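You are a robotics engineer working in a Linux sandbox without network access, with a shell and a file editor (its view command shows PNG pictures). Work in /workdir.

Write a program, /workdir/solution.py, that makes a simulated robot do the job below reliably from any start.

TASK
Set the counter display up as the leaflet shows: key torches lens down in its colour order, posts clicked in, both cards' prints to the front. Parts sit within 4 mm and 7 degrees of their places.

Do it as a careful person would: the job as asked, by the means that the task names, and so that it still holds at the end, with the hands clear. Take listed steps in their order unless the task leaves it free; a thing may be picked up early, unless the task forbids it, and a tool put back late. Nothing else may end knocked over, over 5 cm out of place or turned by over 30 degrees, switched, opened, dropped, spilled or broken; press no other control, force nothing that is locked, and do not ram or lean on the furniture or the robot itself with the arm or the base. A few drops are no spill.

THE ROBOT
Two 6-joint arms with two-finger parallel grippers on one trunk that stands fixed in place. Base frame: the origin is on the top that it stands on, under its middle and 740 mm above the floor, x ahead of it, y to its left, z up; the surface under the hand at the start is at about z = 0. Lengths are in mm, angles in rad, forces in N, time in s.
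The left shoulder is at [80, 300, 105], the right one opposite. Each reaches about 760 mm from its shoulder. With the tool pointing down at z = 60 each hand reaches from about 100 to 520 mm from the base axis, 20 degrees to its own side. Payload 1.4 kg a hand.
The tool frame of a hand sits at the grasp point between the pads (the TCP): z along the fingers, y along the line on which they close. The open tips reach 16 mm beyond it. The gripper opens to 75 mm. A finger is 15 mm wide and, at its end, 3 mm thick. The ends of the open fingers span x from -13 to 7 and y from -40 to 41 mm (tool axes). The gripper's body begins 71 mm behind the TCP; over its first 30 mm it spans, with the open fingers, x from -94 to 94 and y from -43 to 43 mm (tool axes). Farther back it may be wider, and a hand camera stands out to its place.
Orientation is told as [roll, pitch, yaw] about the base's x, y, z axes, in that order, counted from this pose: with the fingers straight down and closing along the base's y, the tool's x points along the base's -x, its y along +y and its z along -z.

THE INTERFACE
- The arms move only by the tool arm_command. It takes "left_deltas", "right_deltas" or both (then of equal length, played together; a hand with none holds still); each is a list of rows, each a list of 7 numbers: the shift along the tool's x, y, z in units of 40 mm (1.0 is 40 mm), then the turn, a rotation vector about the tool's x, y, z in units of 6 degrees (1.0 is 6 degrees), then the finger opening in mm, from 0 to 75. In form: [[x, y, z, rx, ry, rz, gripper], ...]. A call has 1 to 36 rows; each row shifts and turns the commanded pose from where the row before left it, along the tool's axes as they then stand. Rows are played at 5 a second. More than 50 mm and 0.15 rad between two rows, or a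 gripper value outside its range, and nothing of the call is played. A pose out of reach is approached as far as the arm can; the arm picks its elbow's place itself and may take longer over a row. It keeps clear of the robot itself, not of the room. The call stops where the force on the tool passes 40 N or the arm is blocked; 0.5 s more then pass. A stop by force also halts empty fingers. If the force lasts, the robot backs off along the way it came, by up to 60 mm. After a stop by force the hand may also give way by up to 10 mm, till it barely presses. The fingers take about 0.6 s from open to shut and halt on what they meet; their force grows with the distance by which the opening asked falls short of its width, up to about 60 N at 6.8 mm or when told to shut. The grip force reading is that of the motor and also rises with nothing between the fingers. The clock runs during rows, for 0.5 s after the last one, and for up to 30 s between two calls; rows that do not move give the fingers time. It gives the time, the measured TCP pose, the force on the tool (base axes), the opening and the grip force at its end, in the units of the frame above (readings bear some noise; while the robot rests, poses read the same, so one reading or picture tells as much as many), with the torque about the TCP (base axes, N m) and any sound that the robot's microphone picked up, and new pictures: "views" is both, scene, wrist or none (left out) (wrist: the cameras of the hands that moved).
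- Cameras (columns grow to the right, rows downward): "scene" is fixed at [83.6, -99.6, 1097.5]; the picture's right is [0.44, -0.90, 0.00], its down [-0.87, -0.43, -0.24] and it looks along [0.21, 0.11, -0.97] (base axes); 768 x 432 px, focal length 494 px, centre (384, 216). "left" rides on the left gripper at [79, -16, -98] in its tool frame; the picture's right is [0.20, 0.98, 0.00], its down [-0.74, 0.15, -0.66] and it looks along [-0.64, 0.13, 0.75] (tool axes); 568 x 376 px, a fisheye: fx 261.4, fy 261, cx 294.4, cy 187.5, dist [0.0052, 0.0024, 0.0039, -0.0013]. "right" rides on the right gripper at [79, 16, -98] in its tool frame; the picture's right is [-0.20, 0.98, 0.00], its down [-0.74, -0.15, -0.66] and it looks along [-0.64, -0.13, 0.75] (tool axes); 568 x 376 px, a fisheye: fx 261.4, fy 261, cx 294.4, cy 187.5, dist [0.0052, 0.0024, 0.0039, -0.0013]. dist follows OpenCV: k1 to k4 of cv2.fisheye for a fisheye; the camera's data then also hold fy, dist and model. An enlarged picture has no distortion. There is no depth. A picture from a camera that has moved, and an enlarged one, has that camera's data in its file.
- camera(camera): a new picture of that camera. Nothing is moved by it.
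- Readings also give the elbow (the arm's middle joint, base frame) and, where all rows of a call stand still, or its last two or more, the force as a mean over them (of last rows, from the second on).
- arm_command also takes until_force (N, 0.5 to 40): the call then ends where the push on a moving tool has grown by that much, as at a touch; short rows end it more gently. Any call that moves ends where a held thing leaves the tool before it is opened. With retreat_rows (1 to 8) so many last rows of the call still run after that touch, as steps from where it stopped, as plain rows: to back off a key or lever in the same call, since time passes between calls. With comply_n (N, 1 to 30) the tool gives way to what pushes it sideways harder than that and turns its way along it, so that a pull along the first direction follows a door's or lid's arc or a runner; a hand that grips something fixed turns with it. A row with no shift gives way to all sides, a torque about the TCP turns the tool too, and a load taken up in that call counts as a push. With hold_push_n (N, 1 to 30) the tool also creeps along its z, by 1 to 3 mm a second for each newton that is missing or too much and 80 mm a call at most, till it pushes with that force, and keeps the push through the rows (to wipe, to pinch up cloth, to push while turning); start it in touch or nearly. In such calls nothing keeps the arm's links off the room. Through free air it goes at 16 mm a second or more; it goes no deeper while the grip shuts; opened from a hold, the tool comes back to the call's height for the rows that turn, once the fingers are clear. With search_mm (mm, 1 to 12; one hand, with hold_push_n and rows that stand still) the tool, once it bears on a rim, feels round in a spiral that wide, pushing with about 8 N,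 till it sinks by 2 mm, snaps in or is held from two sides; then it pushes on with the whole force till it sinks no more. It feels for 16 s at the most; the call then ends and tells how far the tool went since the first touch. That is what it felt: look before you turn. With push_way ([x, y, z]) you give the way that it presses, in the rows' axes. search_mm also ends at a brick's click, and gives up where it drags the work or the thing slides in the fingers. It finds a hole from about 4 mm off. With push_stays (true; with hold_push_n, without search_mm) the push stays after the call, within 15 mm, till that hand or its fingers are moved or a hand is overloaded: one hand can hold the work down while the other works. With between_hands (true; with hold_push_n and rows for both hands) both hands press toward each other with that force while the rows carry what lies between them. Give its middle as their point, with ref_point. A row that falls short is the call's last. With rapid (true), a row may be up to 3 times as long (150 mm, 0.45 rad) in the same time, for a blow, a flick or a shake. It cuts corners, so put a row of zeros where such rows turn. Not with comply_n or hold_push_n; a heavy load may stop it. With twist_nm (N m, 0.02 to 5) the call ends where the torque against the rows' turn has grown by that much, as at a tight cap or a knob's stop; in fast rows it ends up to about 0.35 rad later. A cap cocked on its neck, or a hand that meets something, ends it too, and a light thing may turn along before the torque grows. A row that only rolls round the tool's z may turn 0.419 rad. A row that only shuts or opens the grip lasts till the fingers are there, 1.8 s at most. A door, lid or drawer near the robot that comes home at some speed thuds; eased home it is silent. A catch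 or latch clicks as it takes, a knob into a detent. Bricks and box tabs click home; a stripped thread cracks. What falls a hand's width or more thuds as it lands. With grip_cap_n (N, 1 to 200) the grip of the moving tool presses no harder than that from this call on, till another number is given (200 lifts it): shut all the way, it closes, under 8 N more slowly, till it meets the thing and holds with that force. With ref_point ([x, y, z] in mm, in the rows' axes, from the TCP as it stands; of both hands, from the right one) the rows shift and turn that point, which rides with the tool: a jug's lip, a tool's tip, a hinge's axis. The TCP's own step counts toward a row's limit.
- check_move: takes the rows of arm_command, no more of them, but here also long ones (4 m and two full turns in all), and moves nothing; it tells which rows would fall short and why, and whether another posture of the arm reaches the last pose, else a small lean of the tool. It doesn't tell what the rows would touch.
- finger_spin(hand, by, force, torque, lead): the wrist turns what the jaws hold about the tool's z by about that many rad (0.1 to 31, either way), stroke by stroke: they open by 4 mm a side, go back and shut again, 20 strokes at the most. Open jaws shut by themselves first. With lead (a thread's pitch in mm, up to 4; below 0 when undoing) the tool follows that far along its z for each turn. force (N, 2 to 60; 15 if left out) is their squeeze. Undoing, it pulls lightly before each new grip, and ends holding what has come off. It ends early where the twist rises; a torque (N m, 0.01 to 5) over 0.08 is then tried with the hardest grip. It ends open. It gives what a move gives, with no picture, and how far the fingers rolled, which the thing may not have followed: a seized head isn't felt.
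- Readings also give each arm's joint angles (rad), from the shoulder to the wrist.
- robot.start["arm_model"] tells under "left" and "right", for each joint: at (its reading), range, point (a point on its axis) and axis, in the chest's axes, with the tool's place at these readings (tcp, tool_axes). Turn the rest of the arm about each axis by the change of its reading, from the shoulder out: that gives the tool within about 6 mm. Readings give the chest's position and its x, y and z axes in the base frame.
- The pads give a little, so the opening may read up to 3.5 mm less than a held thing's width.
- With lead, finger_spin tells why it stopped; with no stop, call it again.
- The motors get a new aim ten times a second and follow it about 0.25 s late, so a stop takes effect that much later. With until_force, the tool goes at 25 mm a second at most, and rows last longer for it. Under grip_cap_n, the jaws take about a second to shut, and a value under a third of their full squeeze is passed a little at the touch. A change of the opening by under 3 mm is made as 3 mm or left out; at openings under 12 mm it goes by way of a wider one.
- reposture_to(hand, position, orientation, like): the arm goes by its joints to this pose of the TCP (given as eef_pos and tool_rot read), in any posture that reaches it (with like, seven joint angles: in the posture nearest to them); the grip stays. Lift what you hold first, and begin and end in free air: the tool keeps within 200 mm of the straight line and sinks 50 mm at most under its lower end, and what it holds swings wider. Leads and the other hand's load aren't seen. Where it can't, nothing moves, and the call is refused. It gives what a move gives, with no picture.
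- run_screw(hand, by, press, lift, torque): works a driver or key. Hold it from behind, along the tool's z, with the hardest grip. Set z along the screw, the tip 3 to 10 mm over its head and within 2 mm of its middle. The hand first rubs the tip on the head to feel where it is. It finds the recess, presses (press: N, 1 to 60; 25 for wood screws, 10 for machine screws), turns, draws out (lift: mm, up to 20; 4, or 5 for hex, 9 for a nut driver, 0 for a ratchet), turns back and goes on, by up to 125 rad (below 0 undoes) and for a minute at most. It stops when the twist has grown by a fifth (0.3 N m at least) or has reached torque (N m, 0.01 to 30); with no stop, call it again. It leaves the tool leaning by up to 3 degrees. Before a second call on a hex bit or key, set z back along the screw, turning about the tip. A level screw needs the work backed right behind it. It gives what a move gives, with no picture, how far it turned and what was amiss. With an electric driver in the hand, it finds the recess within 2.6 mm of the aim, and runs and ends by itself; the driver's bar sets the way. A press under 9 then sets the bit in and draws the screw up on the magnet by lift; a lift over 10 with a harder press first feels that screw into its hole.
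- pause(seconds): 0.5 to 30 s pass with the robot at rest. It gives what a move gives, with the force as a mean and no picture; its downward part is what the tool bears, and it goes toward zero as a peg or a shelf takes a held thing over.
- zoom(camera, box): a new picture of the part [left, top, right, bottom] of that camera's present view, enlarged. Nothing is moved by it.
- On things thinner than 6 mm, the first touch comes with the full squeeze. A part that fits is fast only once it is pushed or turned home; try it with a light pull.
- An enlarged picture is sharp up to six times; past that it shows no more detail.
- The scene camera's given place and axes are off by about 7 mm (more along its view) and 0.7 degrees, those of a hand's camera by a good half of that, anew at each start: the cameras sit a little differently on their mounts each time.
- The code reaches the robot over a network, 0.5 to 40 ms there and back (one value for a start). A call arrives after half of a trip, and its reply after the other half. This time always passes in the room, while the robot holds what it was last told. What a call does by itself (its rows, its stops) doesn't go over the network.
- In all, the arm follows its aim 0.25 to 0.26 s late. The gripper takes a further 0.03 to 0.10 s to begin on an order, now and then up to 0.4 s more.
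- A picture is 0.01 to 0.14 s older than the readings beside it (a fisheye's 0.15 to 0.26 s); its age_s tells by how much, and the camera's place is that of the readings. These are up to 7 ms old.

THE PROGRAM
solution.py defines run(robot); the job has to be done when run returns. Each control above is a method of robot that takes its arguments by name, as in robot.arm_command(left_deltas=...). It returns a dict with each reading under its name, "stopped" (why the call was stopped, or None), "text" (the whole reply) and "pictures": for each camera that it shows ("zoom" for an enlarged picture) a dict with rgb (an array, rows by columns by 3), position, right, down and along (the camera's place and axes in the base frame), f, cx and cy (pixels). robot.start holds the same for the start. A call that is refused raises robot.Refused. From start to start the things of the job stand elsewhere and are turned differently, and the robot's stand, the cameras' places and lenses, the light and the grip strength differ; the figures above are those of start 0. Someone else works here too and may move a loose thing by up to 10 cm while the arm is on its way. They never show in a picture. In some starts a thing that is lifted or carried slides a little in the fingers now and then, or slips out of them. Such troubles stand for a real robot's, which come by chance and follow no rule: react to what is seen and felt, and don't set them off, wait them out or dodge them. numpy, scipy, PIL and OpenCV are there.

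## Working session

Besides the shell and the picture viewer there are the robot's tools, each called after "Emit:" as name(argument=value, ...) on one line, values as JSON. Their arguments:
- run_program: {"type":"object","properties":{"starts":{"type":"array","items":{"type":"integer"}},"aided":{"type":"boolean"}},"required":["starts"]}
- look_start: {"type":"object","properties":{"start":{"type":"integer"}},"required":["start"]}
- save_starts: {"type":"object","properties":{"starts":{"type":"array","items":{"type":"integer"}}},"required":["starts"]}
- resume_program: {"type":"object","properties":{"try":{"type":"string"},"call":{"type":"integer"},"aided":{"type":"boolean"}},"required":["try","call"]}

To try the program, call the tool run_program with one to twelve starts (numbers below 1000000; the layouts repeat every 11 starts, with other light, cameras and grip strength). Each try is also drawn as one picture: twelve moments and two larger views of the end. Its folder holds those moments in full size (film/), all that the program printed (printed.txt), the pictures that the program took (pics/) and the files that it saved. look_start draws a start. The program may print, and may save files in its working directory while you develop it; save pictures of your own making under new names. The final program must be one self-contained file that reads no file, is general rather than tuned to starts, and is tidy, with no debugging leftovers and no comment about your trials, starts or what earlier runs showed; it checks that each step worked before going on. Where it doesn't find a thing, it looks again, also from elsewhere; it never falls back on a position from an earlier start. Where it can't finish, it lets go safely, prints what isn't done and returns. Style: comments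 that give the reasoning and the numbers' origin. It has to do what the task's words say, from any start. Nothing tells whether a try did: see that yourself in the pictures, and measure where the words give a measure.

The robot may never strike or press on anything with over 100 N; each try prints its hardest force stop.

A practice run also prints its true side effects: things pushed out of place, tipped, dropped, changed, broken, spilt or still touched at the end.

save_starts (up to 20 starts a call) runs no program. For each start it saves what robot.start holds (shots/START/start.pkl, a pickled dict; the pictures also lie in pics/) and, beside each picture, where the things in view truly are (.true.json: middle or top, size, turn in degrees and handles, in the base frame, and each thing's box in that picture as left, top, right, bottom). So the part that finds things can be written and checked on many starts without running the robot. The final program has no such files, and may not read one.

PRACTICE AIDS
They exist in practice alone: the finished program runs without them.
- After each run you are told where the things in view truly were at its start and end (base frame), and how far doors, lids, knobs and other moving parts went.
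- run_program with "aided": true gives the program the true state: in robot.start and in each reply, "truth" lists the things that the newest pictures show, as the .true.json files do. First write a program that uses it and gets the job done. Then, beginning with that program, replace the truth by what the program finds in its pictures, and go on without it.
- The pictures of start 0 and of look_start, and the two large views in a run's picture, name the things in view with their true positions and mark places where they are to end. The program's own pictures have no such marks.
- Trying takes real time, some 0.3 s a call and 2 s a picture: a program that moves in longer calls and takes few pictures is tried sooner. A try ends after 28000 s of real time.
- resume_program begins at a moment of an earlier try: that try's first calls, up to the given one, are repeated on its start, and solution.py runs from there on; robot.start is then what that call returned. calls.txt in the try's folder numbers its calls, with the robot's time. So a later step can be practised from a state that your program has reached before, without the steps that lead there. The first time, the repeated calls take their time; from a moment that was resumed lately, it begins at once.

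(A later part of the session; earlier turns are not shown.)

```bash
cd /workdir && cat src/b_belief.py src/e_fit.py
```

```text
# ----------------------------------------------------------------------------
# What is believed: one Kalman filter over all poses and calibrations
# ----------------------------------------------------------------------------
class Belief:
    """The errors of all poses, with their joint covariance.

    The hands lie some degrees from where they are read, and the parts' lead-ins are under 2 mm wide. In one
    filter every look at a part also calibrates the arm that looks, and a held part and its seat that show in
    the same picture are known to each other much better than either is known in the room."""

    def __init__(self):
        self.x, self.P = np.zeros(0), np.zeros((0, 0))

    def add(self, sigma):
        first = len(self.x)
        self.x = np.r_[self.x, np.zeros(len(sigma))]
        self.P = block_diag(self.P, np.diag(np.square(sigma)))
        return slice(first, len(self.x))

    def fade(self, part, keep, covariance):
        """Keeps a share of what is known of some errors; the rest is drawn anew with that covariance."""
        self.x[part] *= keep
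        self.P[part] *= keep
        self.P[:, part] *= keep
        self.P[part, part] += (1 - keep ** 2) * covariance


def spread(xy, z, lean, yaw):
    """Standard deviations of a pose, from mm and degrees."""
    return np.array([xy, xy, z, lean * DEG, lean * DEG, yaw * DEG])


# How far a thing may have gone unseen: on the table, in a seat, and in the fingers (the tool's axes).
NUDGED = spread(4, 0.02, 0.02, 4)
LIFTED = spread(0.7, 3, 1.5, 1)
SPUN = spread(0.7, 3, 1.5, 8)  # a round foot in a cup
CAUGHT = spread(0.2, 0.1, 0.4, 0.3)  # a post that has clicked in
SLID = np.array([3, 0.5, 3, 1.5 * DEG, 5 * DEG, 1.5 * DEG])


class Frame:
    """An uncertain pose that may ride on a parent's."""

    def __init__(self, belief, home, sigma, parent=None):
        self.belief, self.home, self.parent = belief, home, parent
        self.part, self.found = belief.add(sigma), True

    @property
    def local(self):
        return self.home @ from_vector(self.belief.x[self.part])

    @property
    def pose(self):
        return self.local if self.parent is None else self.parent.pose @ self.local

    def twists(self):
        """How the pose moves with each of the belief's errors (6 x errors, in the room's axes)."""
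        A = np.zeros((6, len(self.belief.x))) if self.parent is None else self.parent.twists()
        A[:, self.part] = twist_map(self.pose)
        return A

    def rides_on(self, other):
        return self is other or (self.parent is not None and self.parent.rides_on(other))

    @property
    def known(self):
        return self.found and (self.parent is None or self.parent.known)


class Thing(Frame):
    """A loose part of some kind. Its slack is how far it may have gone unseen from where it is believed."""

    def __init__(self, belief, kind):
        super().__init__(belief, np.eye(4), np.ones(6))
        self.kind, self.shape, self.name = kind, kind.shape, kind.name
        self.found, self.slack, self.seat = False, np.eye(6), None

    @property
    def centre(self):
        return apply(self.pose, self.shape.centre)

    def covariance(self, sigma, about=None):
        """Deviations along and about a frame (else the room's axes at the thing's middle), as a covariance."""
        B = twist_map(inv(self.pose) @ (shift(*self.centre) if about is None else about)) * sigma
        return B @ B.T

    def put(self, pose, sigma, slack, parent=None, about=None):
        """Forgets where the thing was; from now on it is at this pose, on the table or on a parent."""
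        self.parent, self.home = parent, pose if parent is None else inv(parent.pose) @ pose
        self.found, self.seat = True, None
        self.belief.fade(self.part, 0.0, np.zeros((6, 6)))
        self.belief.P[self.part, self.part] = self.covariance(sigma, about)
        self.slack = self.covariance(slack, about)

    def doubt(self, P, times):
        P[self.part, self.part] += times ** 2 * self.slack

    @property
    def stack(self):
        """The thing and all that it stands on, the lowest first."""
        return (self.parent.stack if isinstance(self.parent, Thing) else []) + [self]

    def blocks(self):
        return placed(self.pose, self.kind.blocks)
# ----------------------------------------------------------------------------
# Fitting shapes to the edges in pictures
# ----------------------------------------------------------------------------
NAMES = list(COLOURS)
LOG_COLOURS = np.log(np.array(list(COLOURS.values())) + 12.0)
# The share of a thing's edges that has to be met in a picture. Where it truly is, 0.8 or more are as a rule;
# where it is not, under 0.5, and under 0.3 of a smooth thing's.
GOOD_MATCH = 0.6


class Fixture:
    """A shape that is fast on a frame, or in the room."""

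    def __init__(self, shape, local, parent=None):
        self.shape, self.local, self.parent = shape, local, parent

    @property
    def pose(self):
        return self.local if self.parent is None else self.parent.pose @ self.local

    def twists(self):
        return self.parent.twists()


class Eye:
    """A pinhole camera: its frame (z along the view), its focal length and centre in pixels."""

    def __init__(self, camera, f, centre):
        self.camera, self.f, self.centre = camera, f, centre

    def pixels(self, points):
        c = apply(inv(self.camera.pose), points)
        return c[..., :2] / np.maximum(c[..., 2:], 1.0) * self.f + self.centre

    def rays(self, pixels):
        xy = (np.asarray(pixels, float) - self.centre) / self.f
        return np.concatenate([xy, np.ones_like(xy[..., :1])], -1) @ self.camera.pose[:3, :3].T

    def on_level(self, pixels, z):
        eye, rays = self.camera.pose[:3, 3], self.rays(pixels)
        return eye + rays * (z - eye[2]) / np.minimum(rays[..., 2:], -1e-6)

    def cast(self, pixels, things):
        """What the model shows at these pixels: depth, thing (-1 for the table), normal and colour."""
        C, rays = self.camera.pose, self.rays(pixels)
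        depth = np.minimum(-C[2, 3] / np.minimum(rays[:, 2], -1e-6), 1e4) + 3
        owner, colour, normal = np.full(len(rays), -1), np.zeros(len(rays), int), np.tile(Z, (len(rays), 1))
        for i, thing in enumerate(things):
            T, shape = thing.pose, thing.shape
            seen = apply(inv(C) @ T, shape.corners)
            # A camera does not see its own housing.
            if seen[:, 2].max() < 1 or norm(seen, axis=1).min() < 30:
                continue
            uv = seen[:, :2] / np.maximum(seen[:, 2:], 0.01) * self.f + self.centre
            near = np.flatnonzero(((pixels >= uv.min(0)) & (pixels <= uv.max(0))).all(1))
            if not len(near):
                continue
            low, high = np.minimum.reduceat(uv, shape.first), np.maximum.reduceat(uv, shape.first)
            u, v = pixels[near].T
            within = (u >= low[:, :1]) & (u <= high[:, :1]) & (v >= low[:, 1:]) & (v <= high[:, 1:])
            eye, local = apply(inv(T), C[:3, 3]), rays[near] @ T[:3, :3]
            for p in np.flatnonzero(within.any(1)):
                piece, k = shape.pieces[p], np.flatnonzero(within[p])
                slope = local[k] @ piece.planes[:, :3].T + 1e-12
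                t = -(piece.planes[:, :3] @ eye + piece.planes[:, 3]) / slope
                enters = np.where(slope < 0, t, -np.inf)
                first, k = enters.max(1), near[k]
                hit = (first < np.where(slope > 0, t, np.inf).min(1)) & (first > 0) & (first < depth[k])
                k = k[hit]
                depth[k], owner[k], colour[k] = first[hit], i, NAMES.index(piece.colour)
                normal[k] = piece.planes[enters[hit].argmax(1), :3] @ T[:3, :3].T
        return depth, owner, normal, colour


class View(Eye):
    """An enlarged picture, which has no distortion, and all that may show in it."""

    def __init__(self, picture, camera, scene, tint=0.0):
        # The centre is told from the picture's corner, pixels are counted from their middle.
        super().__init__(camera, picture["f"], np.array([picture["cx"], picture["cy"]]) - 0.5)
        self.rgb, self.scene, self.tint, self.anchored = picture["rgb"], scene, tint, False
        self.size = np.array(self.rgb.shape[1::-1])
        # In logarithms an edge on the dark base counts as much as one on a white step.
        self.log = np.log(cv2.GaussianBlur(self.rgb.astype(np.float32), (0, 0), 0.7) + 12)

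    def holds(self, pixels, margin=0):
        return ((pixels >= margin) & (pixels <= self.size - 1 - margin)).all(-1)

    def sample(self, pixels):
        p = pixels.astype(np.float32)
        return cv2.remap(self.log, p[..., 0], p[..., 1], cv2.INTER_LINEAR, borderMode=cv2.BORDER_REPLICATE)


class Marks:
    """Points on the edges of a thing that a view should show, with the contrast expected across each."""

    def __init__(self, view, thing, outline=False, count=300):
        self.view, self.thing = view, thing
        shape, T = thing.shape, thing.pose
        facing = shape.faces[..., :3] @ apply(inv(T), view.camera.pose[:3, 3]) + shape.faces[..., 3] > 0
        sharp = (shape.faces[:, 0, :3] * shape.faces[:, 1, :3]).sum(1) < np.cos(24 * DEG)
        edges = shape.edges[(facing[:, 0] != facing[:, 1]) | (facing[:, 0] & sharp)]
        ends = view.pixels(apply(T, shape.corners))[edges]
        length = np.minimum(norm(ends[:, 1] - ends[:, 0], axis=1), 2000)
        along = np.cumsum(length)
        at = np.arange(1.0, length.sum(), max(2.0, length.sum() / (20 * count)))
        k = np.searchsorted(along, at)
        edges, t = edges[k], ((along[k] - at) / length[k])[:, None]
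        across = unit(ends[k, 1] - ends[k, 0])[:, ::-1] * [1, -1]
        points = shape.corners[edges[:, 0]] * t + shape.corners[edges[:, 1]] * (1 - t)
        depth = apply(inv(view.camera.pose) @ T, points)[:, 2]
        uv = view.pixels(apply(T, points))
        k = np.flatnonzero(view.holds(uv, 4) & (depth > 20))
        k = k[::max(1, len(k) // (3 * count))]
        # An edge shows where the two rays beside it meet different surfaces and nothing lies before it.
        scene = [thing] + [other for other in view.scene if other is not thing]
        beside = np.vstack([uv[k] - 0.4 * across[k], uv[k] + 0.4 * across[k]])
        (d0, d1), (o0, o1), (n0, n1), (c0, c1) = (np.split(a, 2) for a in view.cast(beside, scene))
        limit = depth[k] * (1 - 3 / view.f) - 0.4
        shows = ((d0 > limit) & ((d1 > limit) & (o0 == 0) | (o1 == 0))) | ((d1 > limit) & (o0 == 0))
        crease = ((n0 * n1).sum(1) < np.cos(24 * DEG)) & (not (outline or shape.smooth))
        # A face that is seen at under 7 degrees shows a gloss, not its colours.
        rays = unit(view.rays(uv[k]))
        g0, g1 = (np.abs((n * rays).sum(1)) < 0.12 for n in (n0, n1))
        keep = np.flatnonzero(shows & ((c0 != c1) | crease) & ~(g0 & g1))
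        keep = keep[::max(1, round(len(keep) / count))]
        # Light comes from above: an upright face is about two thirds as bright as a level one.
        contrast, k = (LOG_COLOURS[c1] - LOG_COLOURS[c0] + 0.4 * (n1[:, 2:] - n0[:, 2:]))[keep], k[keep]
        # Shadows upset the brightness, so it is left aside where the hue changes enough.
        brightness = contrast.mean(1, keepdims=True)
        hue = contrast - brightness
        self.contrast = hue + brightness / (1 + (norm(hue, axis=1, keepdims=True) / 0.35) ** 4)
        # A weak contrast, like that of white and the table, may turn round in the hand's shadow.
        self.signed = (norm(hue, axis=1) > 0.3) | (norm(self.contrast, axis=1) > 0.6)
        # So may any edge of a crease or a gloss, and the outline of a smooth thing, which mirrors what lies behind it.
        self.faint = ((c0 == c1) | g0 | g1)[keep, None] | (shape.smooth and not outline)
        self.points, self.across, self.scale = points[k], across[k], depth[k] / view.f
        self.target, self.weight = uv[k], np.zeros(len(k))
        # Points that alone fix some motion, like the few on a post's end, have more say than those on a long edge.
        size = norm(np.ptp(shape.box, axis=0)) / 2
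        J = self.misses()[1] * self.scale[:, None] @ twist_map(T @ shift(*shape.centre)) / np.repeat([1, size], 3)
        leverage = (J @ inv(J.T @ J + np.eye(6)) * J).sum(1)
        self.say = 0.4 + 0.6 * len(k) * leverage / (leverage.sum() + 1e-9)

    def __len__(self):
        return len(self.points)

    def search(self, reach):
        """Finds the picture's edge for each point, within reach (mm) across the model's edge."""
        view = self.view
        uv = view.pixels(apply(self.thing.pose, self.points))
        reach = np.clip(reach / self.scale, 2.0, 90)[:, None]
        steps = np.arange(-np.ceil(reach.max()) - 2, np.ceil(reach.max()) + 2.1, 0.5)
        line = uv[:, None] + steps[:, None] * self.across[:, None]
        side = self.across[:, None, ::-1] * [1, -1]
        profile = sum(view.sample(line + s * side) for s in (-1.5, 0, 1.5)) / 3
        rise, steps = profile[:, 4:] - profile[:, :-4], steps[2:-2]
        expected = norm(self.contrast, axis=1, keepdims=True)
        strength = np.where(self.signed[:, None], (rise * unit(self.contrast)[:, None]).sum(2), norm(rise, axis=2))
        strength = np.maximum(strength, 0.5 * self.faint * norm(rise, axis=2))
        # Contrast beyond what is expected earns nothing, so a foreign edge nearby does not win by it.
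        score = np.minimum(strength, 0.5 * np.maximum(expected, 0.4)) * np.exp(-(steps / reach) ** 2)
        peak = (strength >= np.roll(strength, 1, 1)) & (strength > np.roll(strength, -1, 1))
        score *= peak & (np.abs(steps) <= reach) & view.holds(line[:, 2:-2], 1)
        best, i = np.clip(score.argmax(1), 1, len(steps) - 2), np.arange(len(uv))
        a, b, c = strength[i, best - 1], strength[i, best], strength[i, best + 1]
        offset = steps[best] + np.clip(0.25 * (c - a) / np.maximum(2 * b - a - c, 1e-6), -0.3, 0.3)
        self.target = uv + offset[:, None] * self.across
        grain = np.minimum(3 / np.exp(profile[i, best + 2].mean(1)), 0.04)
        self.weight = (score[i, best] > 0) * np.clip((b - grain - 0.08 * (expected * ~self.faint)[:, 0]) / (2 * grain), 0, 1)

    def projection(self):
        """The points' pixels, and how those move with a twist of the thing (points x 2 x 6)."""
        C, points = self.view.camera.pose, apply(self.thing.pose, self.points)
        c = apply(inv(C), points)
        xy = c[:, :2] / c[:, 2:]
        g = (C[:3, :2].T - xy[:, :, None] * C[:3, 2]) * self.view.f / c[:, 2:, None]
        return xy * self.view.f + self.view.centre, np.concatenate([g, np.cross(points[:, None], g)], 2)

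    def misses(self):
        uv, J = self.projection()
        return ((uv - self.target) * self.across).sum(1), (J * self.across[:, :, None]).sum(1)

    def equations(self, width):
        """The normal equations for the twist; points more than width (mm) off their edge count little."""
        miss, J = self.misses()
        w = self.weight / (1 + (miss / (0.4 + width / self.scale)) ** 2) ** 2
        # A point is good to half a pixel and 0.25 mm, but neighbours err alike: all count as 25 at the most.
        w *= np.minimum(1, 25 * self.say / len(self)) / (0.25 + (0.25 / self.scale) ** 2)
        return J.T @ (J * w[:, None]), J.T @ (w * miss)

    def agreement(self):
        """For each point: does it lie on an edge of the picture?"""
        return (self.weight > 0.3) & (np.abs(self.misses()[0]) < 0.8 + (0.7 if self.thing.shape.smooth else 0.4) / self.scale)


class Fit:
    """The belief's errors that bring some things onto a view's edges. The belief takes them only on accept."""

    def __init__(self, view, things, covariance):
        self.view, self.things, self.P = view, things, covariance
        self.belief = view.camera.belief
        self.start = self.x = self.belief.x.copy()
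        self.marks, self.match, self.surprise = [], 0.0, 0.0

    def mark(self, outline, count):
        self.marks = [m for m in (Marks(self.view, thing, outline, count) for thing in self.things) if len(m) > 5]
        # A part in its seat, beside others of its colour, may show little but its creases.
        if outline and sum(map(len, self.marks)) < 30:
            return self.mark(False, count)
        if self.marks:
            self.A = np.vstack([m.thing.twists() - self.view.camera.twists() for m in self.marks])
        return bool(self.marks)

    def gathered(self, name):
        return np.concatenate([getattr(m, name) for m in self.marks])

    def update(self, P):
        """The Kalman step from the start, under the covariance P: new errors, new covariance's loss, gain."""
        PA = P @ self.A.T
        S = self.A @ PA
        K = inv(np.eye(len(S)) + self.H @ S)
        return self.start + PA @ (K @ self.pull), (PA, K), self.pull @ S @ K @ self.pull

    def refine(self, x, reaches, count=300):
        """Wide searches use only edges between colours, which cannot be mistaken for a rib beside them."""
        self.belief.x, self.match = x.copy(), 0.0
        for reach in reaches:
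            if not self.mark(reach > 1.6, count):
                break
            for widths in ((0.6, 0.3), (0.3, 0.2)):
                for m in self.marks:
                    m.search(reach)
                for width in widths:
                    H, g = zip(*[m.equations(width * reach) for m in self.marks])
                    self.H = block_diag(*H)
                    self.pull = self.H @ self.A @ (self.belief.x - self.start) - np.concatenate(g)
                    self.belief.x, (_, K), _ = self.update(self.P)
        else:
            hits = np.concatenate([m.agreement() for m in self.marks])
            across, say = self.gathered("across"), self.gathered("say")
            # A long part that has slid along itself still meets its long edges, so the worst direction counts.
            missed = np.linalg.eigvals(inv(across.T @ across + 5 * np.eye(2)) @ across[~hits].T @ across[~hits]).real.max()
            self.match = min(say @ hits / (len(hits) + 6), 1.1 - missed)
            self.surprise = (K @ self.pull) @ self.A @ (self.belief.x - self.start)
        self.x, self.belief.x = self.belief.x, self.start.copy()
        return self.worth

    @property
    def worth(self):
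        return self.match - 0.004 * self.surprise

    def seek(self, tries=4):
        """Tries a grid over what the covariance allows, and refines the best few of its points."""
        if not self.mark(True, 120):
            return self
        uv, J = zip(*[m.projection() for m in self.marks])
        uv, scale = np.vstack(uv), self.gathered("scale")
        root = np.linalg.cholesky(self.P + np.diag(1e-6 * np.diag(self.P) + 1e-14))
        J = np.concatenate([j @ a for j, a in zip(J, np.split(self.A @ root, len(J)))])
        # Only a few mixtures of the errors move the picture much; the grid runs along those.
        _, size, modes = np.linalg.svd((J * scale[:, None, None]).reshape(-1, len(root)), full_matrices=False)
        size, modes = np.maximum(size[:6] / np.sqrt(len(uv)), 1e-6), modes[:6]
        pitch = max(1.5, 1.5 * np.median(scale))
        while np.prod(2 * np.floor(2.6 * size / pitch) + 1) > 20000:
            pitch *= 1.1
        grid = np.array(list(itertools.product(*[np.arange(-(2.6 * s // pitch), 2.6 * s // pitch + 1) * pitch / s for s in size])))
        grid, J = grid[norm(grid, axis=1) < 3], J @ modes.T
        less = max(1.0, 0.4 * pitch / np.median(scale))
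        small = cv2.resize(self.view.log, None, fx=1 / less, fy=1 / less, interpolation=cv2.INTER_AREA)
        slope = np.concatenate(np.gradient(cv2.GaussianBlur(small, (0, 0), 1.5), axis=(1, 0)), 2) * 1.5 * np.sqrt(2 * np.pi)
        slope = np.pad(slope, ((1, 1), (1, 1), (0, 0)))
        contrast, across, say, signed = map(self.gathered, ("contrast", "across", "say", "signed"))
        want = contrast / np.maximum(0.6 * (contrast ** 2).sum(1, keepdims=True), 0.05)
        want = (across[:, :, None] * want[:, None]).reshape(-1, 6).astype(np.float32)
        score = -0.004 * (grid ** 2).sum(1)
        for part in np.array_split(np.arange(len(grid)), 1 + len(grid) // 1000):
            at = ((uv + np.tensordot(grid[part], J, (1, 2)) + 0.5) / less + 1).astype(int)
            seen = slope[at[..., 1].clip(0, len(slope) - 1), at[..., 0].clip(0, slope.shape[1] - 1)]
            met = np.einsum("gpc,pc->gp", seen, want)
            score[part] += np.where(signed, met, np.abs(met)).clip(-0.3, 1) @ say / len(say)
        reaches = [r for r in (2 * pitch, pitch) if r > 2.5] + [2.5, 1.5, 0.8]
        best = (self.refine(self.start, reaches, 150), self.x)
        for _ in range(tries):
            if best[0] > 0.88 or not np.isfinite(score.max()):
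                break
            step = grid[score.argmax()]
            score[norm((grid - step) * size, axis=1) < 2.1 * pitch] = -np.inf
            worth = self.refine(self.start + root @ (step @ modes), reaches, 150)
            if worth > best[0]:
                best = (worth, self.x)
        self.refine(best[1], (1.2, 0.7))
        return self

    def accept(self):
        """Keeps the result. Things are taken to have stayed put unless the picture speaks against it."""
        belief = self.belief
        stayed = self.update(self.P)[2] - self.update(belief.P)[2] < 16
        P = belief.P if stayed else self.P
        belief.x, (PA, K), _ = self.update(P)
        P = P - PA @ K @ self.H @ PA.T
        belief.P = (P + P.T) / 2
        return stayed
```

```bash
cd /workdir && cat src/f_find.py
```

```text
# ----------------------------------------------------------------------------
# Finding things by their colours
# ----------------------------------------------------------------------------
def likeness():
    """How well a colour that is seen (column) bears out the one expected (row); the last is "hidden"."""
    table = np.pad(2 * np.eye(len(NAMES), dtype=np.float32) - 1, (0, 1))
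    for a, b, worth in (("white", "grey", 0.9), ("navy", "black", 0.5), ("navy", "blue", 0.3), ("grey", "black", -0.3)):
        table[NAMES.index(a), NAMES.index(b)] = table[NAMES.index(b), NAMES.index(a)] = worth
    # Purple in the shade reads as navy, and a gloss on any colour as white or as the table's.
    table[NAMES.index("purple"), NAMES.index("navy")] = 0.3
    table[[NAMES.index(name) for name in TORCH_COLOURS], NAMES.index("white")] = 0
    # "print" stands for a busy drawing, which may show any colour but the table's.
    table[NAMES.index("print"), 1:-1] = 0.6
    table[NAMES.index("print"), [NAMES.index("navy"), NAMES.index("black")]] = 0
    return table


LIKENESS, HIDDEN = likeness(), len(NAMES)
# Where the job's things may lie: between the table's edge and the back wall, and within the arms' reach.
TABLE_TOP = np.array([(-50, -750), (670, 800)])


def on_table_top(points):
    return ((points[..., :2] > TABLE_TOP[0]) & (points[..., :2] < TABLE_TOP[1])).all(-1)


def pixel_grid(low, high, step):
    return np.stack(np.meshgrid(*[np.arange(a, b + 0.01, step) for a, b in zip(low, high)]), -1)


def tint_of(view):
    """The camera's colour cast, from the bare table: the bluer half of what is not dark where it should lie."""
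    pixels = pixel_grid((2, 2), view.size - 3, 6).reshape(-1, 2)
    x, y, _ = view.on_level(pixels, 0).T
    bare = (view.cast(pixels, view.scene)[1] < 0) & (x > 0) & (x < 520) & (y > -450) & (y < 800)
    if bare.sum() < 400:
        return None
    seen = view.sample(pixels[None, bare])[0]
    seen = seen[seen.mean(1) > np.percentile(seen.mean(1), 85) - 0.6]
    seen = seen[np.argsort(seen @ (-2, 1, 1))][len(seen) // 2:]
    return np.median(seen, 0) - LOG_COLOURS[0]


def colours_at(view, pixels):
    """The nearest of the known colours; light and shade change the brightness, so that counts little."""
    off = (view.sample(pixels) - view.tint)[..., None, :] - LOG_COLOURS[:NAMES.index("print")]
    brightness = off.mean(-1, keepdims=True)
    return (((off - brightness) ** 2).sum(-1) + 0.1 * brightness[..., 0] ** 2).argmin(-1)


def new_colours(view, pixels, without):
    """The colours on a grid of pixels, but for those that show the robot or other known things."""
    others = [body for body in view.scene if body not in without]
    owner = view.cast(pixels.reshape(-1, 2), others)[1].reshape(pixels.shape[:2])
    hidden = ndimage.binary_dilation(owner >= 0) | ~view.holds(pixels)
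    return np.where(hidden, HIDDEN, colours_at(view, pixels))


def blobs(view, kind, colours, pixels):
    """Spots on the table where a patch of the kind's colours has about its size."""
    sizes = np.sort(np.ptp(kind.sketch.box, axis=0))
    height = apply(kind.rests[0], kind.sketch.centre)[2]
    spots = []
    # White may run into the wall or the leaflet, so a print is also sought by itself.
    for signs in {tuple(kind.signs), tuple(name for name in kind.signs if name not in ("white", "grey"))} - {()}:
        mask = np.isin(colours, [NAMES.index(name) for name in signs])
        labels, count = ndimage.label(ndimage.binary_closing(ndimage.uniform_filter(mask * 1.0, 3) > 0.4, iterations=2))
        for k in range(1, count + 1):
            members = pixels[labels == k]
            spot = view.on_level(members.mean(0), height)
            depth = apply(inv(view.camera.pose), spot)[2]
            area = len(members) * ((pixels[0, 1, 0] - pixels[0, 0, 0]) * depth / view.f) ** 2
            if 0.12 < area / (sizes[1] * sizes[2]) < 3.5 and on_table_top(spot):
                spots.append((area, spot))
    return [spot for _, spot in sorted(spots, key=lambda s: -s[0])]


def resting_poses(view, group, spot):
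    """Lays the group's rough shape over the colours round a spot, in every rest and turn: (score, pose, oddness), best first."""
    kind, to_first = group[0].kind, inv(group[0].pose)
    parts = [(thing.kind.sketch, to_first @ thing.pose) for thing in group]
    radius = norm(np.vstack([apply(T, shape.box) for shape, T in parts]) - kind.sketch.centre, axis=1).max()
    middle, signs = view.pixels(spot), [NAMES.index(name) for name in kind.signs]
    step = radius * view.f / apply(inv(view.camera.pose), spot)[2] / 18
    seen = new_colours(view, pixel_grid(middle - 31 * step, middle + 31 * step, step), group)
    window = pixel_grid(middle - 21 * step, middle + 21 * step, step)
    found = {}

    def lay(k, yaw):
        centre = apply(kind.rests[k], kind.sketch.centre)
        at = view.on_level(middle, centre[2])
        pose = on_table(*at[:2], yaw * DEG) @ shift(*-centre[:2]) @ kind.rests[k]
        shown = view.cast(window.reshape(-1, 2), [Fixture(shape, pose @ T) for shape, T in parts])[3].reshape(window.shape[:2])
        if np.isin(shown, signs).sum() >= 10:
            # The thing's colours earn where they show, and its own colour costs just outside its outline.
            layers = [(LIKENESS[c][seen], shown == c) for c in np.unique(shown) if c]
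            layers.append((-0.7 * np.isin(seen, signs), ndimage.binary_dilation(shown > 0, iterations=2) & (shown == 0)))
            score = sum(cv2.matchTemplate(np.float32(worth), np.float32(where), cv2.TM_CCORR) for worth, where in layers)
            places = view.on_level(pixel_grid(middle - 10 * step, middle + 10 * step, step).reshape(-1, 2), centre[2])
            score = np.where(on_table_top(places), score.ravel() / ((shown > 0).sum() + 5), -1)
            found[k, yaw] = (score.max() - kind.oddness[k], moved(pose, places[score.argmax()] - at), kind.oddness[k])

    for k in range(len(kind.rests)):
        for yaw in np.arange(*(kind.yaws if k or len(kind.twins) == 1 else (0, 180)), 20):
            lay(k, yaw)
    # A long shape fits badly a few degrees off, so the best turns are tried more finely.
    for finer, count in ((10, 4), (5, 3)):
        for (k, yaw), by in itertools.product(sorted(found, key=lambda key: -found[key][0])[:count], (finer, -finer)):
            if (k, yaw + by) not in found:
                lay(k, yaw + by)
    return sorted([*found.values(), (-1.0, shift(*spot), 0.0)], key=lambda f: -f[0])


def colour_match(fit):
    """How well the colours agree where a fit has its things, from -1 to 1; less if most of them is hidden."""
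    view, group = fit.view, fit.things
    fit.belief.x = fit.x.copy()
    sketches = [Fixture(thing.kind.sketch, thing.pose) for thing in group]
    uv = view.pixels(np.vstack([apply(sketch.pose, sketch.shape.box) for sketch in sketches]))
    step = np.ptp(uv, axis=0).max() / 50
    pixels = pixel_grid(uv.min(0) - 4 * step, uv.max(0) + 4 * step, step)
    shown = view.cast(pixels.reshape(-1, 2), sketches)[3].reshape(pixels.shape[:2])
    others = [body for body in view.scene if body not in group]
    foremost = view.cast(pixels.reshape(-1, 2), sketches + others)[1].reshape(shown.shape)
    seen = np.where(ndimage.binary_dilation(foremost >= len(group)) | ~view.holds(pixels), HIDDEN, colours_at(view, pixels))
    fit.belief.x = fit.start.copy()
    spilt = np.isin(seen, [NAMES.index(name) for name in group[0].kind.signs]) & ndimage.binary_dilation(shown > 0, iterations=3)
    spilt &= ~ndimage.binary_dilation(shown > 0)
    inside = (shown > 0) & (seen != HIDDEN)
    return (LIKENESS[shown, seen][inside].sum() - 0.7 * spilt.sum()) / max(inside.sum(), 0.7 * (shown > 0).sum(), 1)


def trials_at(view, group, spot):
    """Fits a group in its likeliest few poses round a spot: (rank, whether it passes, errors, pose, group)."""
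    thing, belief, trials = group[0], group[0].belief, []
    poses = resting_poses(view, group, spot)
    for score, pose, oddness in poses:
        alike = [apart(pose @ twin, trial[3])[1] < 28 * DEG for trial in trials for twin in thing.kind.twins]
        if score < max(0.1, poses[0][0] - 0.2) or any(alike) or len(trials) == 4:
            continue
        # The edges are sought close to where the colours are, but that tells nothing yet of the camera's place.
        thing.put(pose, spread(100, 0.02, 0.02, 30), NUDGED)
        near = np.zeros_like(belief.P)
        near[thing.part, thing.part] = thing.covariance(spread(2.5 + np.ptp(thing.kind.sketch.box) / 70, 5, 1.5, 5))
        fit = Fit(view, group, belief.P.copy())
        worth = fit.refine(Fit(view, group, near).seek(3).x, (2.5, 1.5, 0.8)) - oddness / 2
        colours = colour_match(fit)
        # In a clear view the right thing meets 0.65 of its edges or more; drawings and other things up to 0.55.
        trials.append((worth + 0.3 * colours + 0.5 * score, worth > 0.62 and colours > 0.3, fit.x, pose, group))
    thing.found = False
    return trials


def recognise(view, groups, spot):
    """Settles in a close view whether one of the groups lies near the spot. If so, the belief takes it."""
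    trials = [trial for group in groups for trial in trials_at(view, group, spot)]
    _, passes, x, pose, group = max(trials, key=lambda trial: trial[0], default=(0, False, None, None, None))
    if passes:
        thing = group[0]
        thing.put(pose, spread(100, 0.02, 0.02, 30), NUDGED)
        fit = Fit(view, group, thing.belief.P)
        fit.refine(x, (0.8,))
        if thing.kind is LEAFLET:
            # Its drawing is not known exactly enough to calibrate a camera by it.
            thing.put(pose @ from_vector(fit.x[thing.part]), 2 * NUDGED, spread(8, 6, 1, 3))
        else:
            fit.accept()


def colour_order(view, leaflet):
    """The torches' colours in the leaflet's panel, back row first and from the left; None if it can't be read."""
    belief, P = leaflet.belief, leaflet.belief.P.copy()
    leaflet.doubt(P, 1)
    fit = Fit(view, [leaflet], P).seek()
    if fit.match < 0.5:
        return None
    ring = np.array([level(a) for a in range(0, 360, 20)])[:, (0, 2, 1)] @ LEAFLET_LEAN[:3, :3].T
    points = LEAFLET_DISCS[:, None] + np.vstack([2.5 * ring, 4.5 * ring])
    belief.x = fit.x
    seen = colours_at(view, view.pixels(apply(leaflet.pose, points)))
    belief.x = fit.start
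    shares = np.array([(seen == NAMES.index(name)).mean(1) for name in TORCH_COLOURS])
    order = [TORCH_COLOURS[k] for k in shares.argmax(0)]
    return order if shares.max(0).min() > 0.25 and sorted(order) == sorted(2 * TORCH_COLOURS) else None
```

```bash
cd /workdir && cat src/h_cell.py
```

```text
# ----------------------------------------------------------------------------
# The work place: what stands where, and looking at it
# ----------------------------------------------------------------------------
# Each picture of a hand's camera seems to be taken from a slightly different place, since no shape is exact.
# With that in the belief, a picture tells mainly how the things in it lie to each other.
PICTURE_ERROR = spread(0.5, 0.7, 0.1, 0.1)


class Cell:
    def __init__(self, robot):
        self.robot, self.belief, self.random = robot, Belief(), np.random.default_rng(0)
        self.hands = {side: Hand(self, side, robot.start) for side in ("left", "right")}
        self.left, self.right = self.hands.values()
        self.lenses = robot.start["pictures"]
        self.scene_camera = Frame(self.belief, camera_in(self.lenses["scene"]), spread(7, 12, 0.7, 0.7))
        for side, hand in self.hands.items():
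            hand.camera = Frame(self.belief, inv(hand.aim) @ camera_in(self.lenses[side]), spread(4, 4, 0.5, 0.5), hand)
        for hand in self.hands.values():
            hand.lens = Frame(self.belief, np.eye(4), PICTURE_ERROR, hand.camera)
        self.things, self.lost, self.origins, self.tints, self.snapped, self.stirred = [], {}, {}, {}, False, False
        # The room's side wall can be as near as 180 mm to the right arm, but the hand starts clear of it.
        self.side_wall, self.far_left = min(-440, self.right.pose[1, 3] - 120), None

    def add(self, kind):
        self.things.append(Thing(self.belief, kind))
        return self.things[-1]

    def call(self, control, **arguments):
        try:
            reply = getattr(self.robot, control)(**arguments)
        except self.robot.Refused as refusal:
            raise Trouble(f"{control} was refused: {refusal}") from refusal
        for hand in self.hands.values():
            if control != "zoom":
                hand.take(reply)
        self.stirred = control == "arm_command"
        self.snapped |= any("heard" in line and ("snap" in line or "click" in line) for line in reply.get("text", "").splitlines())
        return reply

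    def other(self, hand):
        return self.left if hand is self.right else self.right

    def group(self, thing):
        """The thing, and all that stands on it."""
        return [thing] + [other for other in self.things if other is not thing and other.found and other.rides_on(thing)]

    def lose(self, thing):
        """Till the thing is found again, the hands keep over all places within 100 mm of where it was."""
        points = np.vstack([apply(member.pose, member.shape.box) for member in self.group(thing)])
        reach, top = norm(points[:, :2] - thing.centre[:2], axis=1).max() + 100, np.ptp(points[:, 2])
        self.lost[thing] = (shift(*thing.centre[:2], top / 2), np.array([reach, reach, top / 2, reach]))
        for member in self.group(thing):
            member.doubt(self.belief.P, 1)
        thing.put(thing.pose, NUDGED, NUDGED)
        thing.found = False

    def fixed_blocks(self):
        """The pole between the arms with its foot and head, the arms' feet, and the walls (the back one 680 mm off or more)."""
        blocks = [block((-60, 38), (-40, 40), (0, 1000), 40), block((-66, 66), (-66, 66), (0, 50), 66),
                  block((-300, 60), (-110, 110), (430, 1000)), block((680, 900), (-1500, 1500), (0, 1500)),
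                  block((-500, 900), (self.side_wall - 200, self.side_wall), (0, 1500))]
        for hand in self.hands.values():
            blocks += placed(hand.local, [block((-38, 38), (-102, 102), (0, 8)), block((-40, 40), (-40, 40), (0, 70), 40)])
        if self.far_left is None:
            # Till they are found, the rack's posts and the leaflet may stand anywhere in these two zones.
            return blocks + [block((300, 700), (-900, 1200), (0, 165)), block((500, 700), (-900, 1200), (0, 290))]
        # Beyond the job's things lies other work: low parts, and a leaflet of its own behind them.
        return blocks + [block((100, 700), (self.far_left, 1500), (0, 60)), block((460, 700), (self.far_left, 1500), (0, 290))]

    def thing_blocks(self, without=()):
        return [b for thing in self.things if thing.known and not any(thing.rides_on(w) for w in without)
                for b in thing.blocks()] + [zone for thing, zone in self.lost.items() if not thing.found]

    def obstacles(self, hand, transit=False, more=()):
        """All that a hand may meet. On its way it keeps over the height of a lying part, which may have moved."""
        return Obstacles(self.fixed_blocks() + self.thing_blocks([hand]) + self.other(hand).blocks() + list(more), 35 if transit else 0)

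    def bodies(self):
        return [thing for thing in self.things if thing.known] + self.left.bodies() + self.right.bodies() + [Fixture(POLE_SHAPE, np.eye(4))]

    def view(self, hand, points):
        """An enlarged picture of these points from a hand's camera, or with None from the scene camera."""
        camera, name = (hand.camera, hand.side) if hand else (self.scene_camera, "scene")
        lens, c = self.lenses[name], apply(inv(camera.pose), points)
        size = np.array(lens["rgb"].shape[1::-1])
        off_axis = np.arctan2(norm(c[:, :2], axis=1), c[:, 2])
        # The fisheye's radius is its angle to within 1 %. Beyond 50 degrees a flat picture is stretched too much.
        radius = np.minimum(off_axis, 50 * DEG) if hand else np.tan(np.minimum(off_axis, 60 * DEG))
        uv = unit(c[:, :2]) * radius[:, None] * lens["f"] + [lens["cx"], lens["cy"]]
        low, high = uv.min(0).clip(0, size), uv.max(0).clip(0, size)
        half = np.maximum((high - low) / 2 + 6, 32)
        middle = (low + high) / 2
        corners = np.r_[(middle - half).clip(0, size - 40), (middle + half).clip(40, size)]
        # A picture is up to 0.26 s old, and the arm ends its move as much later than its last row.
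        if self.stirred:
            time.sleep(0.4)
        picture = self.call("zoom", camera=name, box=[int(v) for v in corners])["pictures"]["zoom"]
        if hand:
            # The picture tells where the camera was read, and so where the arm had crept to by then.
            hand.read(camera_in(picture) @ inv(camera.home))
            self.belief.fade(hand.lens.part, 0.0, np.diag(PICTURE_ERROR ** 2))
        return View(picture, hand.lens if hand else camera, self.bodies(), self.tints.get(name, 0.0))

    def close_view(self, hand, things, margin=12):
        points = np.vstack([apply(thing.pose, thing.shape.box) for thing in things])
        return self.view(hand, (points[:, None] + margin * np.vstack([np.eye(3), -np.eye(3)])).reshape(-1, 3))

    def wide_view(self, hand, points=None):
        """A view of much of the table, from which the camera's colour cast is learnt."""
        view = self.view(hand, apply(hand.camera.pose, box((-1, 1), (-1, 1), [0.8])) if points is None else points)
        tint = tint_of(view)
        if tint is not None:
            view.tint = self.tints[hand.side if hand else "scene"] = tint
        return view

    def calibrate(self, hand):
        """Finds how the camera truly sits on the hand, from the hand's own fingers."""
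        reading = pose_in(self.call("pause", seconds=0.5), hand.side)
        picture = self.call("zoom", camera=hand.side, box=[150, 100, 430, 376])["pictures"]["zoom"]
        hand.camera.home = inv(reading) @ camera_in(picture)
        view = View(picture, hand.camera, hand.bodies())
        fit = Fit(view, view.scene[:2], self.belief.P).seek()
        if fit.match > GOOD_MATCH:
            fit.accept()
        return fit.match > GOOD_MATCH

    def follow(self, view, things):
        """Corrects the belief about a thing, and others that stand on it, by a view. Tells whether they are there."""
        first, fits = things[0], []
        # The arm that holds it, or else the one that looks, may be off too, unless this view has just shown it true.
        arms = [hand for hand in self.hands.values() if first.rides_on(hand) != view.camera.rides_on(hand)
                and (first.rides_on(hand) or not view.anchored)]
        # It is sought ever farther off; a farther place has to fit clearly better.
        for slack, enough in ((0, 0.86), (1, 0.8), (3, 0)):
            P = self.belief.P.copy()
            for frame in arms + things:
                frame.doubt(P, slack)
            fit = Fit(view, things, P).seek(4 if slack else 2)
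            fits.append((fit.worth - 0.05 * len(fits), fit))
            if fit.worth > enough - 0.1 * first.shape.smooth:
                break
        fit = max(fits, key=lambda fit: fit[0])[1]
        # A smooth thing has only its outline, for which other edges may pass, so its colour has to show too.
        if fit.match < GOOD_MATCH or fit.surprise > 40 or (first.shape.smooth and colour_match(fit) < 0.25):
            return False
        fit.accept()
        view.anchored = True
        return True

    def viewpoints(self, hand, points, weights, distances, favour, avoid):
        """Free postures that show many of the points, the best first, each with its worth."""
        n, random = 8000, self.random
        along = unit(random.normal(size=(n, 3)) - 0.8 * Z)
        eyes = points[random.choice(len(points), n, p=weights / weights.sum())] - along * random.uniform(*distances, (n, 1))
        cameras = from_axes(unit(np.cross(along, random.normal(size=(n, 3)))), along, eyes)
        # The fingers fill the picture's lower part, so the camera aims 10 degrees beyond the points.
        cameras = cameras @ turn(x=-10 * DEG)
        q = hand.posture(cameras @ inv(hand.camera.local))
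        keep = leeway(q) > 0.08
        q, cameras, along = q[keep], cameras[keep], along[keep]
        seen = apply(inv(cameras), points)
        inside = (np.abs(seen[..., :2]).max(2) < 0.6 * seen[..., 2]) & (norm(seen, axis=2) < 1.5 * distances[1])
        liking = (1 - 0.08 * norm(q - hand.q, axis=1)) * (1 if favour is None else favour(along))
        best, obstacles = [], self.obstacles(hand, True, avoid)
        for some in np.array_split(np.argsort(-(inside @ weights) * liking), 8):
            if len(some) and len(best) < 25:
                best += list(some[hand.clearance(q[some], obstacles, hand.opening, load=hand.load()) > 25])
        scene = [thing for thing in self.things if thing.known and not thing.rides_on(hand)] + self.other(hand).bodies()
        scene.append(Fixture(POLE_SHAPE, np.eye(4)))
        result = []
        for k in best[:25]:
            tool = cameras[k] @ inv(hand.camera.local)
            eye = Eye(Fixture(None, cameras[k]), 300, 0)
            own = [Fixture(body.shape, tool @ body.local) for body in hand.bodies()[:3]]
            shows = inside[k] & (eye.cast(eye.pixels(points), scene + own)[0] > seen[k, :, 2] - 30)
            result.append((shows @ weights * liking[k], q[k]))
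        return sorted(result, key=lambda r: -r[0])

    def move_to_see(self, hands, points, weights, distances, favour=None, avoid=()):
        """Takes one of the hands to where its camera shows the points, and returns it; favour rates the ways of looking."""
        options = [(*option, hand) for hand in hands for option in self.viewpoints(hand, points, weights, distances, favour, avoid)[:3]]
        for worth, q, hand in sorted(options, key=lambda option: -option[0]):
            if worth > 0:
                try:
                    hand.travel(q)
                    return hand
                except NoWay:
                    continue
        raise NoWay("no free place to look from")

    def in_sight(self, hand, thing):
        """The share of the thing that a hand's camera, or the scene camera, should have before it, unhidden."""
        eye, points = Eye(hand.camera if hand else self.scene_camera, 300, 0), apply(thing.pose, thing.kind.points)
        seen = apply(inv(eye.camera.pose), points)
        depth = eye.cast(eye.pixels(points), [body for body in self.bodies() if body not in self.group(thing)])[0]
        return np.mean((np.abs(seen[:, :2]).max(1) < 0.8 * seen[:, 2]) & (depth > seen[:, 2] - 15))

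    def discover(self, hand, view, things, least):
        """Seeks in a wide view those of the things that are not known, and looks closer at the likeliest spots."""
        pixels = pixel_grid((0, 0), view.size - 1, 2)
        colours = new_colours(view, pixels, ())
        missing = {thing.kind: thing for thing in things if not thing.known}
        spots = [(*resting_poses(view, self.group(thing), spot)[0][:2], kind)
                 for kind, thing in missing.items() for spot in blobs(view, kind, colours, pixels)[:8]]
        # The leaflet comes first, since its drawings resemble the parts; else the best match gets a spot.
        for score, pose, kind in sorted(spots, key=lambda spot: -spot[0] - (spot[2] is LEAFLET)):
            thing = next((thing for thing in things if thing.kind is kind and not thing.known), None)
            spot = apply(pose, kind.sketch.centre)
            known = [other for other in self.things if other.known]
            if thing is None or score < least or view.cast(view.pixels([spot]), known)[1][0] >= 0:
                continue
            there = [Fixture(member.kind.sketch, pose @ inv(thing.pose) @ member.pose) for member in self.group(thing)]
            # From above, one step nearly passes for the other, so both are tried.
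            rivals = [other for other in things if not other.known and (other is thing or {kind, other.kind} == {LOW_STEP, TALL_STEP})]
            recognise(self.close_view(hand, there, 25), [self.group(other) for other in rivals], spot)

    def take_bearings(self, hand, most):
        """Calibrates an arm on the largest few known things that its camera has in sight."""
        loose = [thing for thing in self.things if thing.known and thing.parent is None and thing.kind is not LEAFLET
                 and self.in_sight(hand, thing) > 0.5]
        for thing in sorted(loose, key=lambda thing: -norm(thing.shape.box[-1]) / norm(thing.centre - hand.camera.pose[:3, 3]))[:most]:
            group = self.group(thing)
            self.follow(self.close_view(hand, group, 30), group)

    def uncover(self, points, weights):
        """Turns the free arms so that they hide as little as they can of the points from the scene camera."""
        eye = self.scene_camera.pose[:3, 3]
        for hand in [hand for hand in self.hands.values() if hand.held is None]:
            q = np.array([hand.q] + [(swing, lean, *hand.rest[2:]) for swing in np.arange(-1.2, 1.3, 0.3) for lean in (-0.65, -0.3, 0)])
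            frames = hand.frames_at(q)
            centres = np.concatenate([hand.link_centres(frames), apply(frames[6], hand.OUTLIERS)], 1)
            hidden = (norm(np.cross(centres[:, :, None] - eye, unit(points - eye)), axis=3) < 80).any(1) @ weights
            hidden[1:] += 0.05 * weights.sum() + np.where(hand.clearance(q[1:], self.obstacles(hand, True), hand.opening) > 25, 0, np.inf)
            if hidden.argmin():
                hand.travel(q[hidden.argmin()])

    def search(self, things):
        """Finds things by the scene camera and the free hands' cameras in turn, each time looking where none has yet."""
        points = box(np.arange(20, 640, 40), np.arange(TABLE_TOP[0, 1] + 70, self.far_left or 720, 40), [10])
        weights = np.full(len(points), 0.01 if self.far_left else 1.0)
        for thing in things:
            if thing in self.lost:
                weights += np.exp(-(norm(points - self.lost[thing][0][:3, 3], axis=1) / 110) ** 2)
        for attempt in range(21):
            missing = [thing for thing in things if not thing.known]
            if not missing:
                return
            try:
                if attempt % 3 == 0 or attempt == 1:
                    self.uncover(points, weights)
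                    hand, zones = None, [box((0, 620), (y - 300, y + 300), (0, 100)) for y in (-400, 50, 500)]
                else:
                    hand, zones = self.move_to_see([hand for hand in self.hands.values() if hand.held is None], points, weights, (260, 480)), [None]
                    self.take_bearings(hand, 2)
            except NoWay:
                weights = np.sqrt(weights)
                continue
            bare, faced = np.zeros((2, len(points)), bool)
            for zone in zones:
                view = self.wide_view(hand, zone)
                self.discover(hand, view, missing, 0.25 if attempt < 4 else 0.12)
                pixels = view.pixels(points)
                owner, inside = view.cast(pixels, view.scene)[1], view.holds(pixels, 30)
                known = np.isin(owner, [k for k, body in enumerate(view.scene) if body in self.things and body.kind is not LEAFLET])
                bare |= inside & (known | ((owner < 0) & (colours_at(view, pixels[None])[0] == NAMES.index("table"))))
                faced |= inside & (hand is not None)
            # A thing is made out only where all of it shows, so the rim of a patch that is not bare is seen again.
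            bare = np.array([bare[norm(points - point, axis=1) < 60].all() for point in points])
            weights *= np.where(bare, 0.15, np.where(faced, 0.5, 1))
            if self.far_left is None:
                # The job's things stand clear of the side wall, the rack by 310 mm or more.
                self.side_wall = min([self.side_wall] + [thing.centre[1] - (310 if thing.kind is RACK else 180) for thing in things if thing.known])
        if not all(thing.known for thing in things):
            raise Trouble("not found: " + ", ".join(thing.name for thing in things if not thing.known))
```

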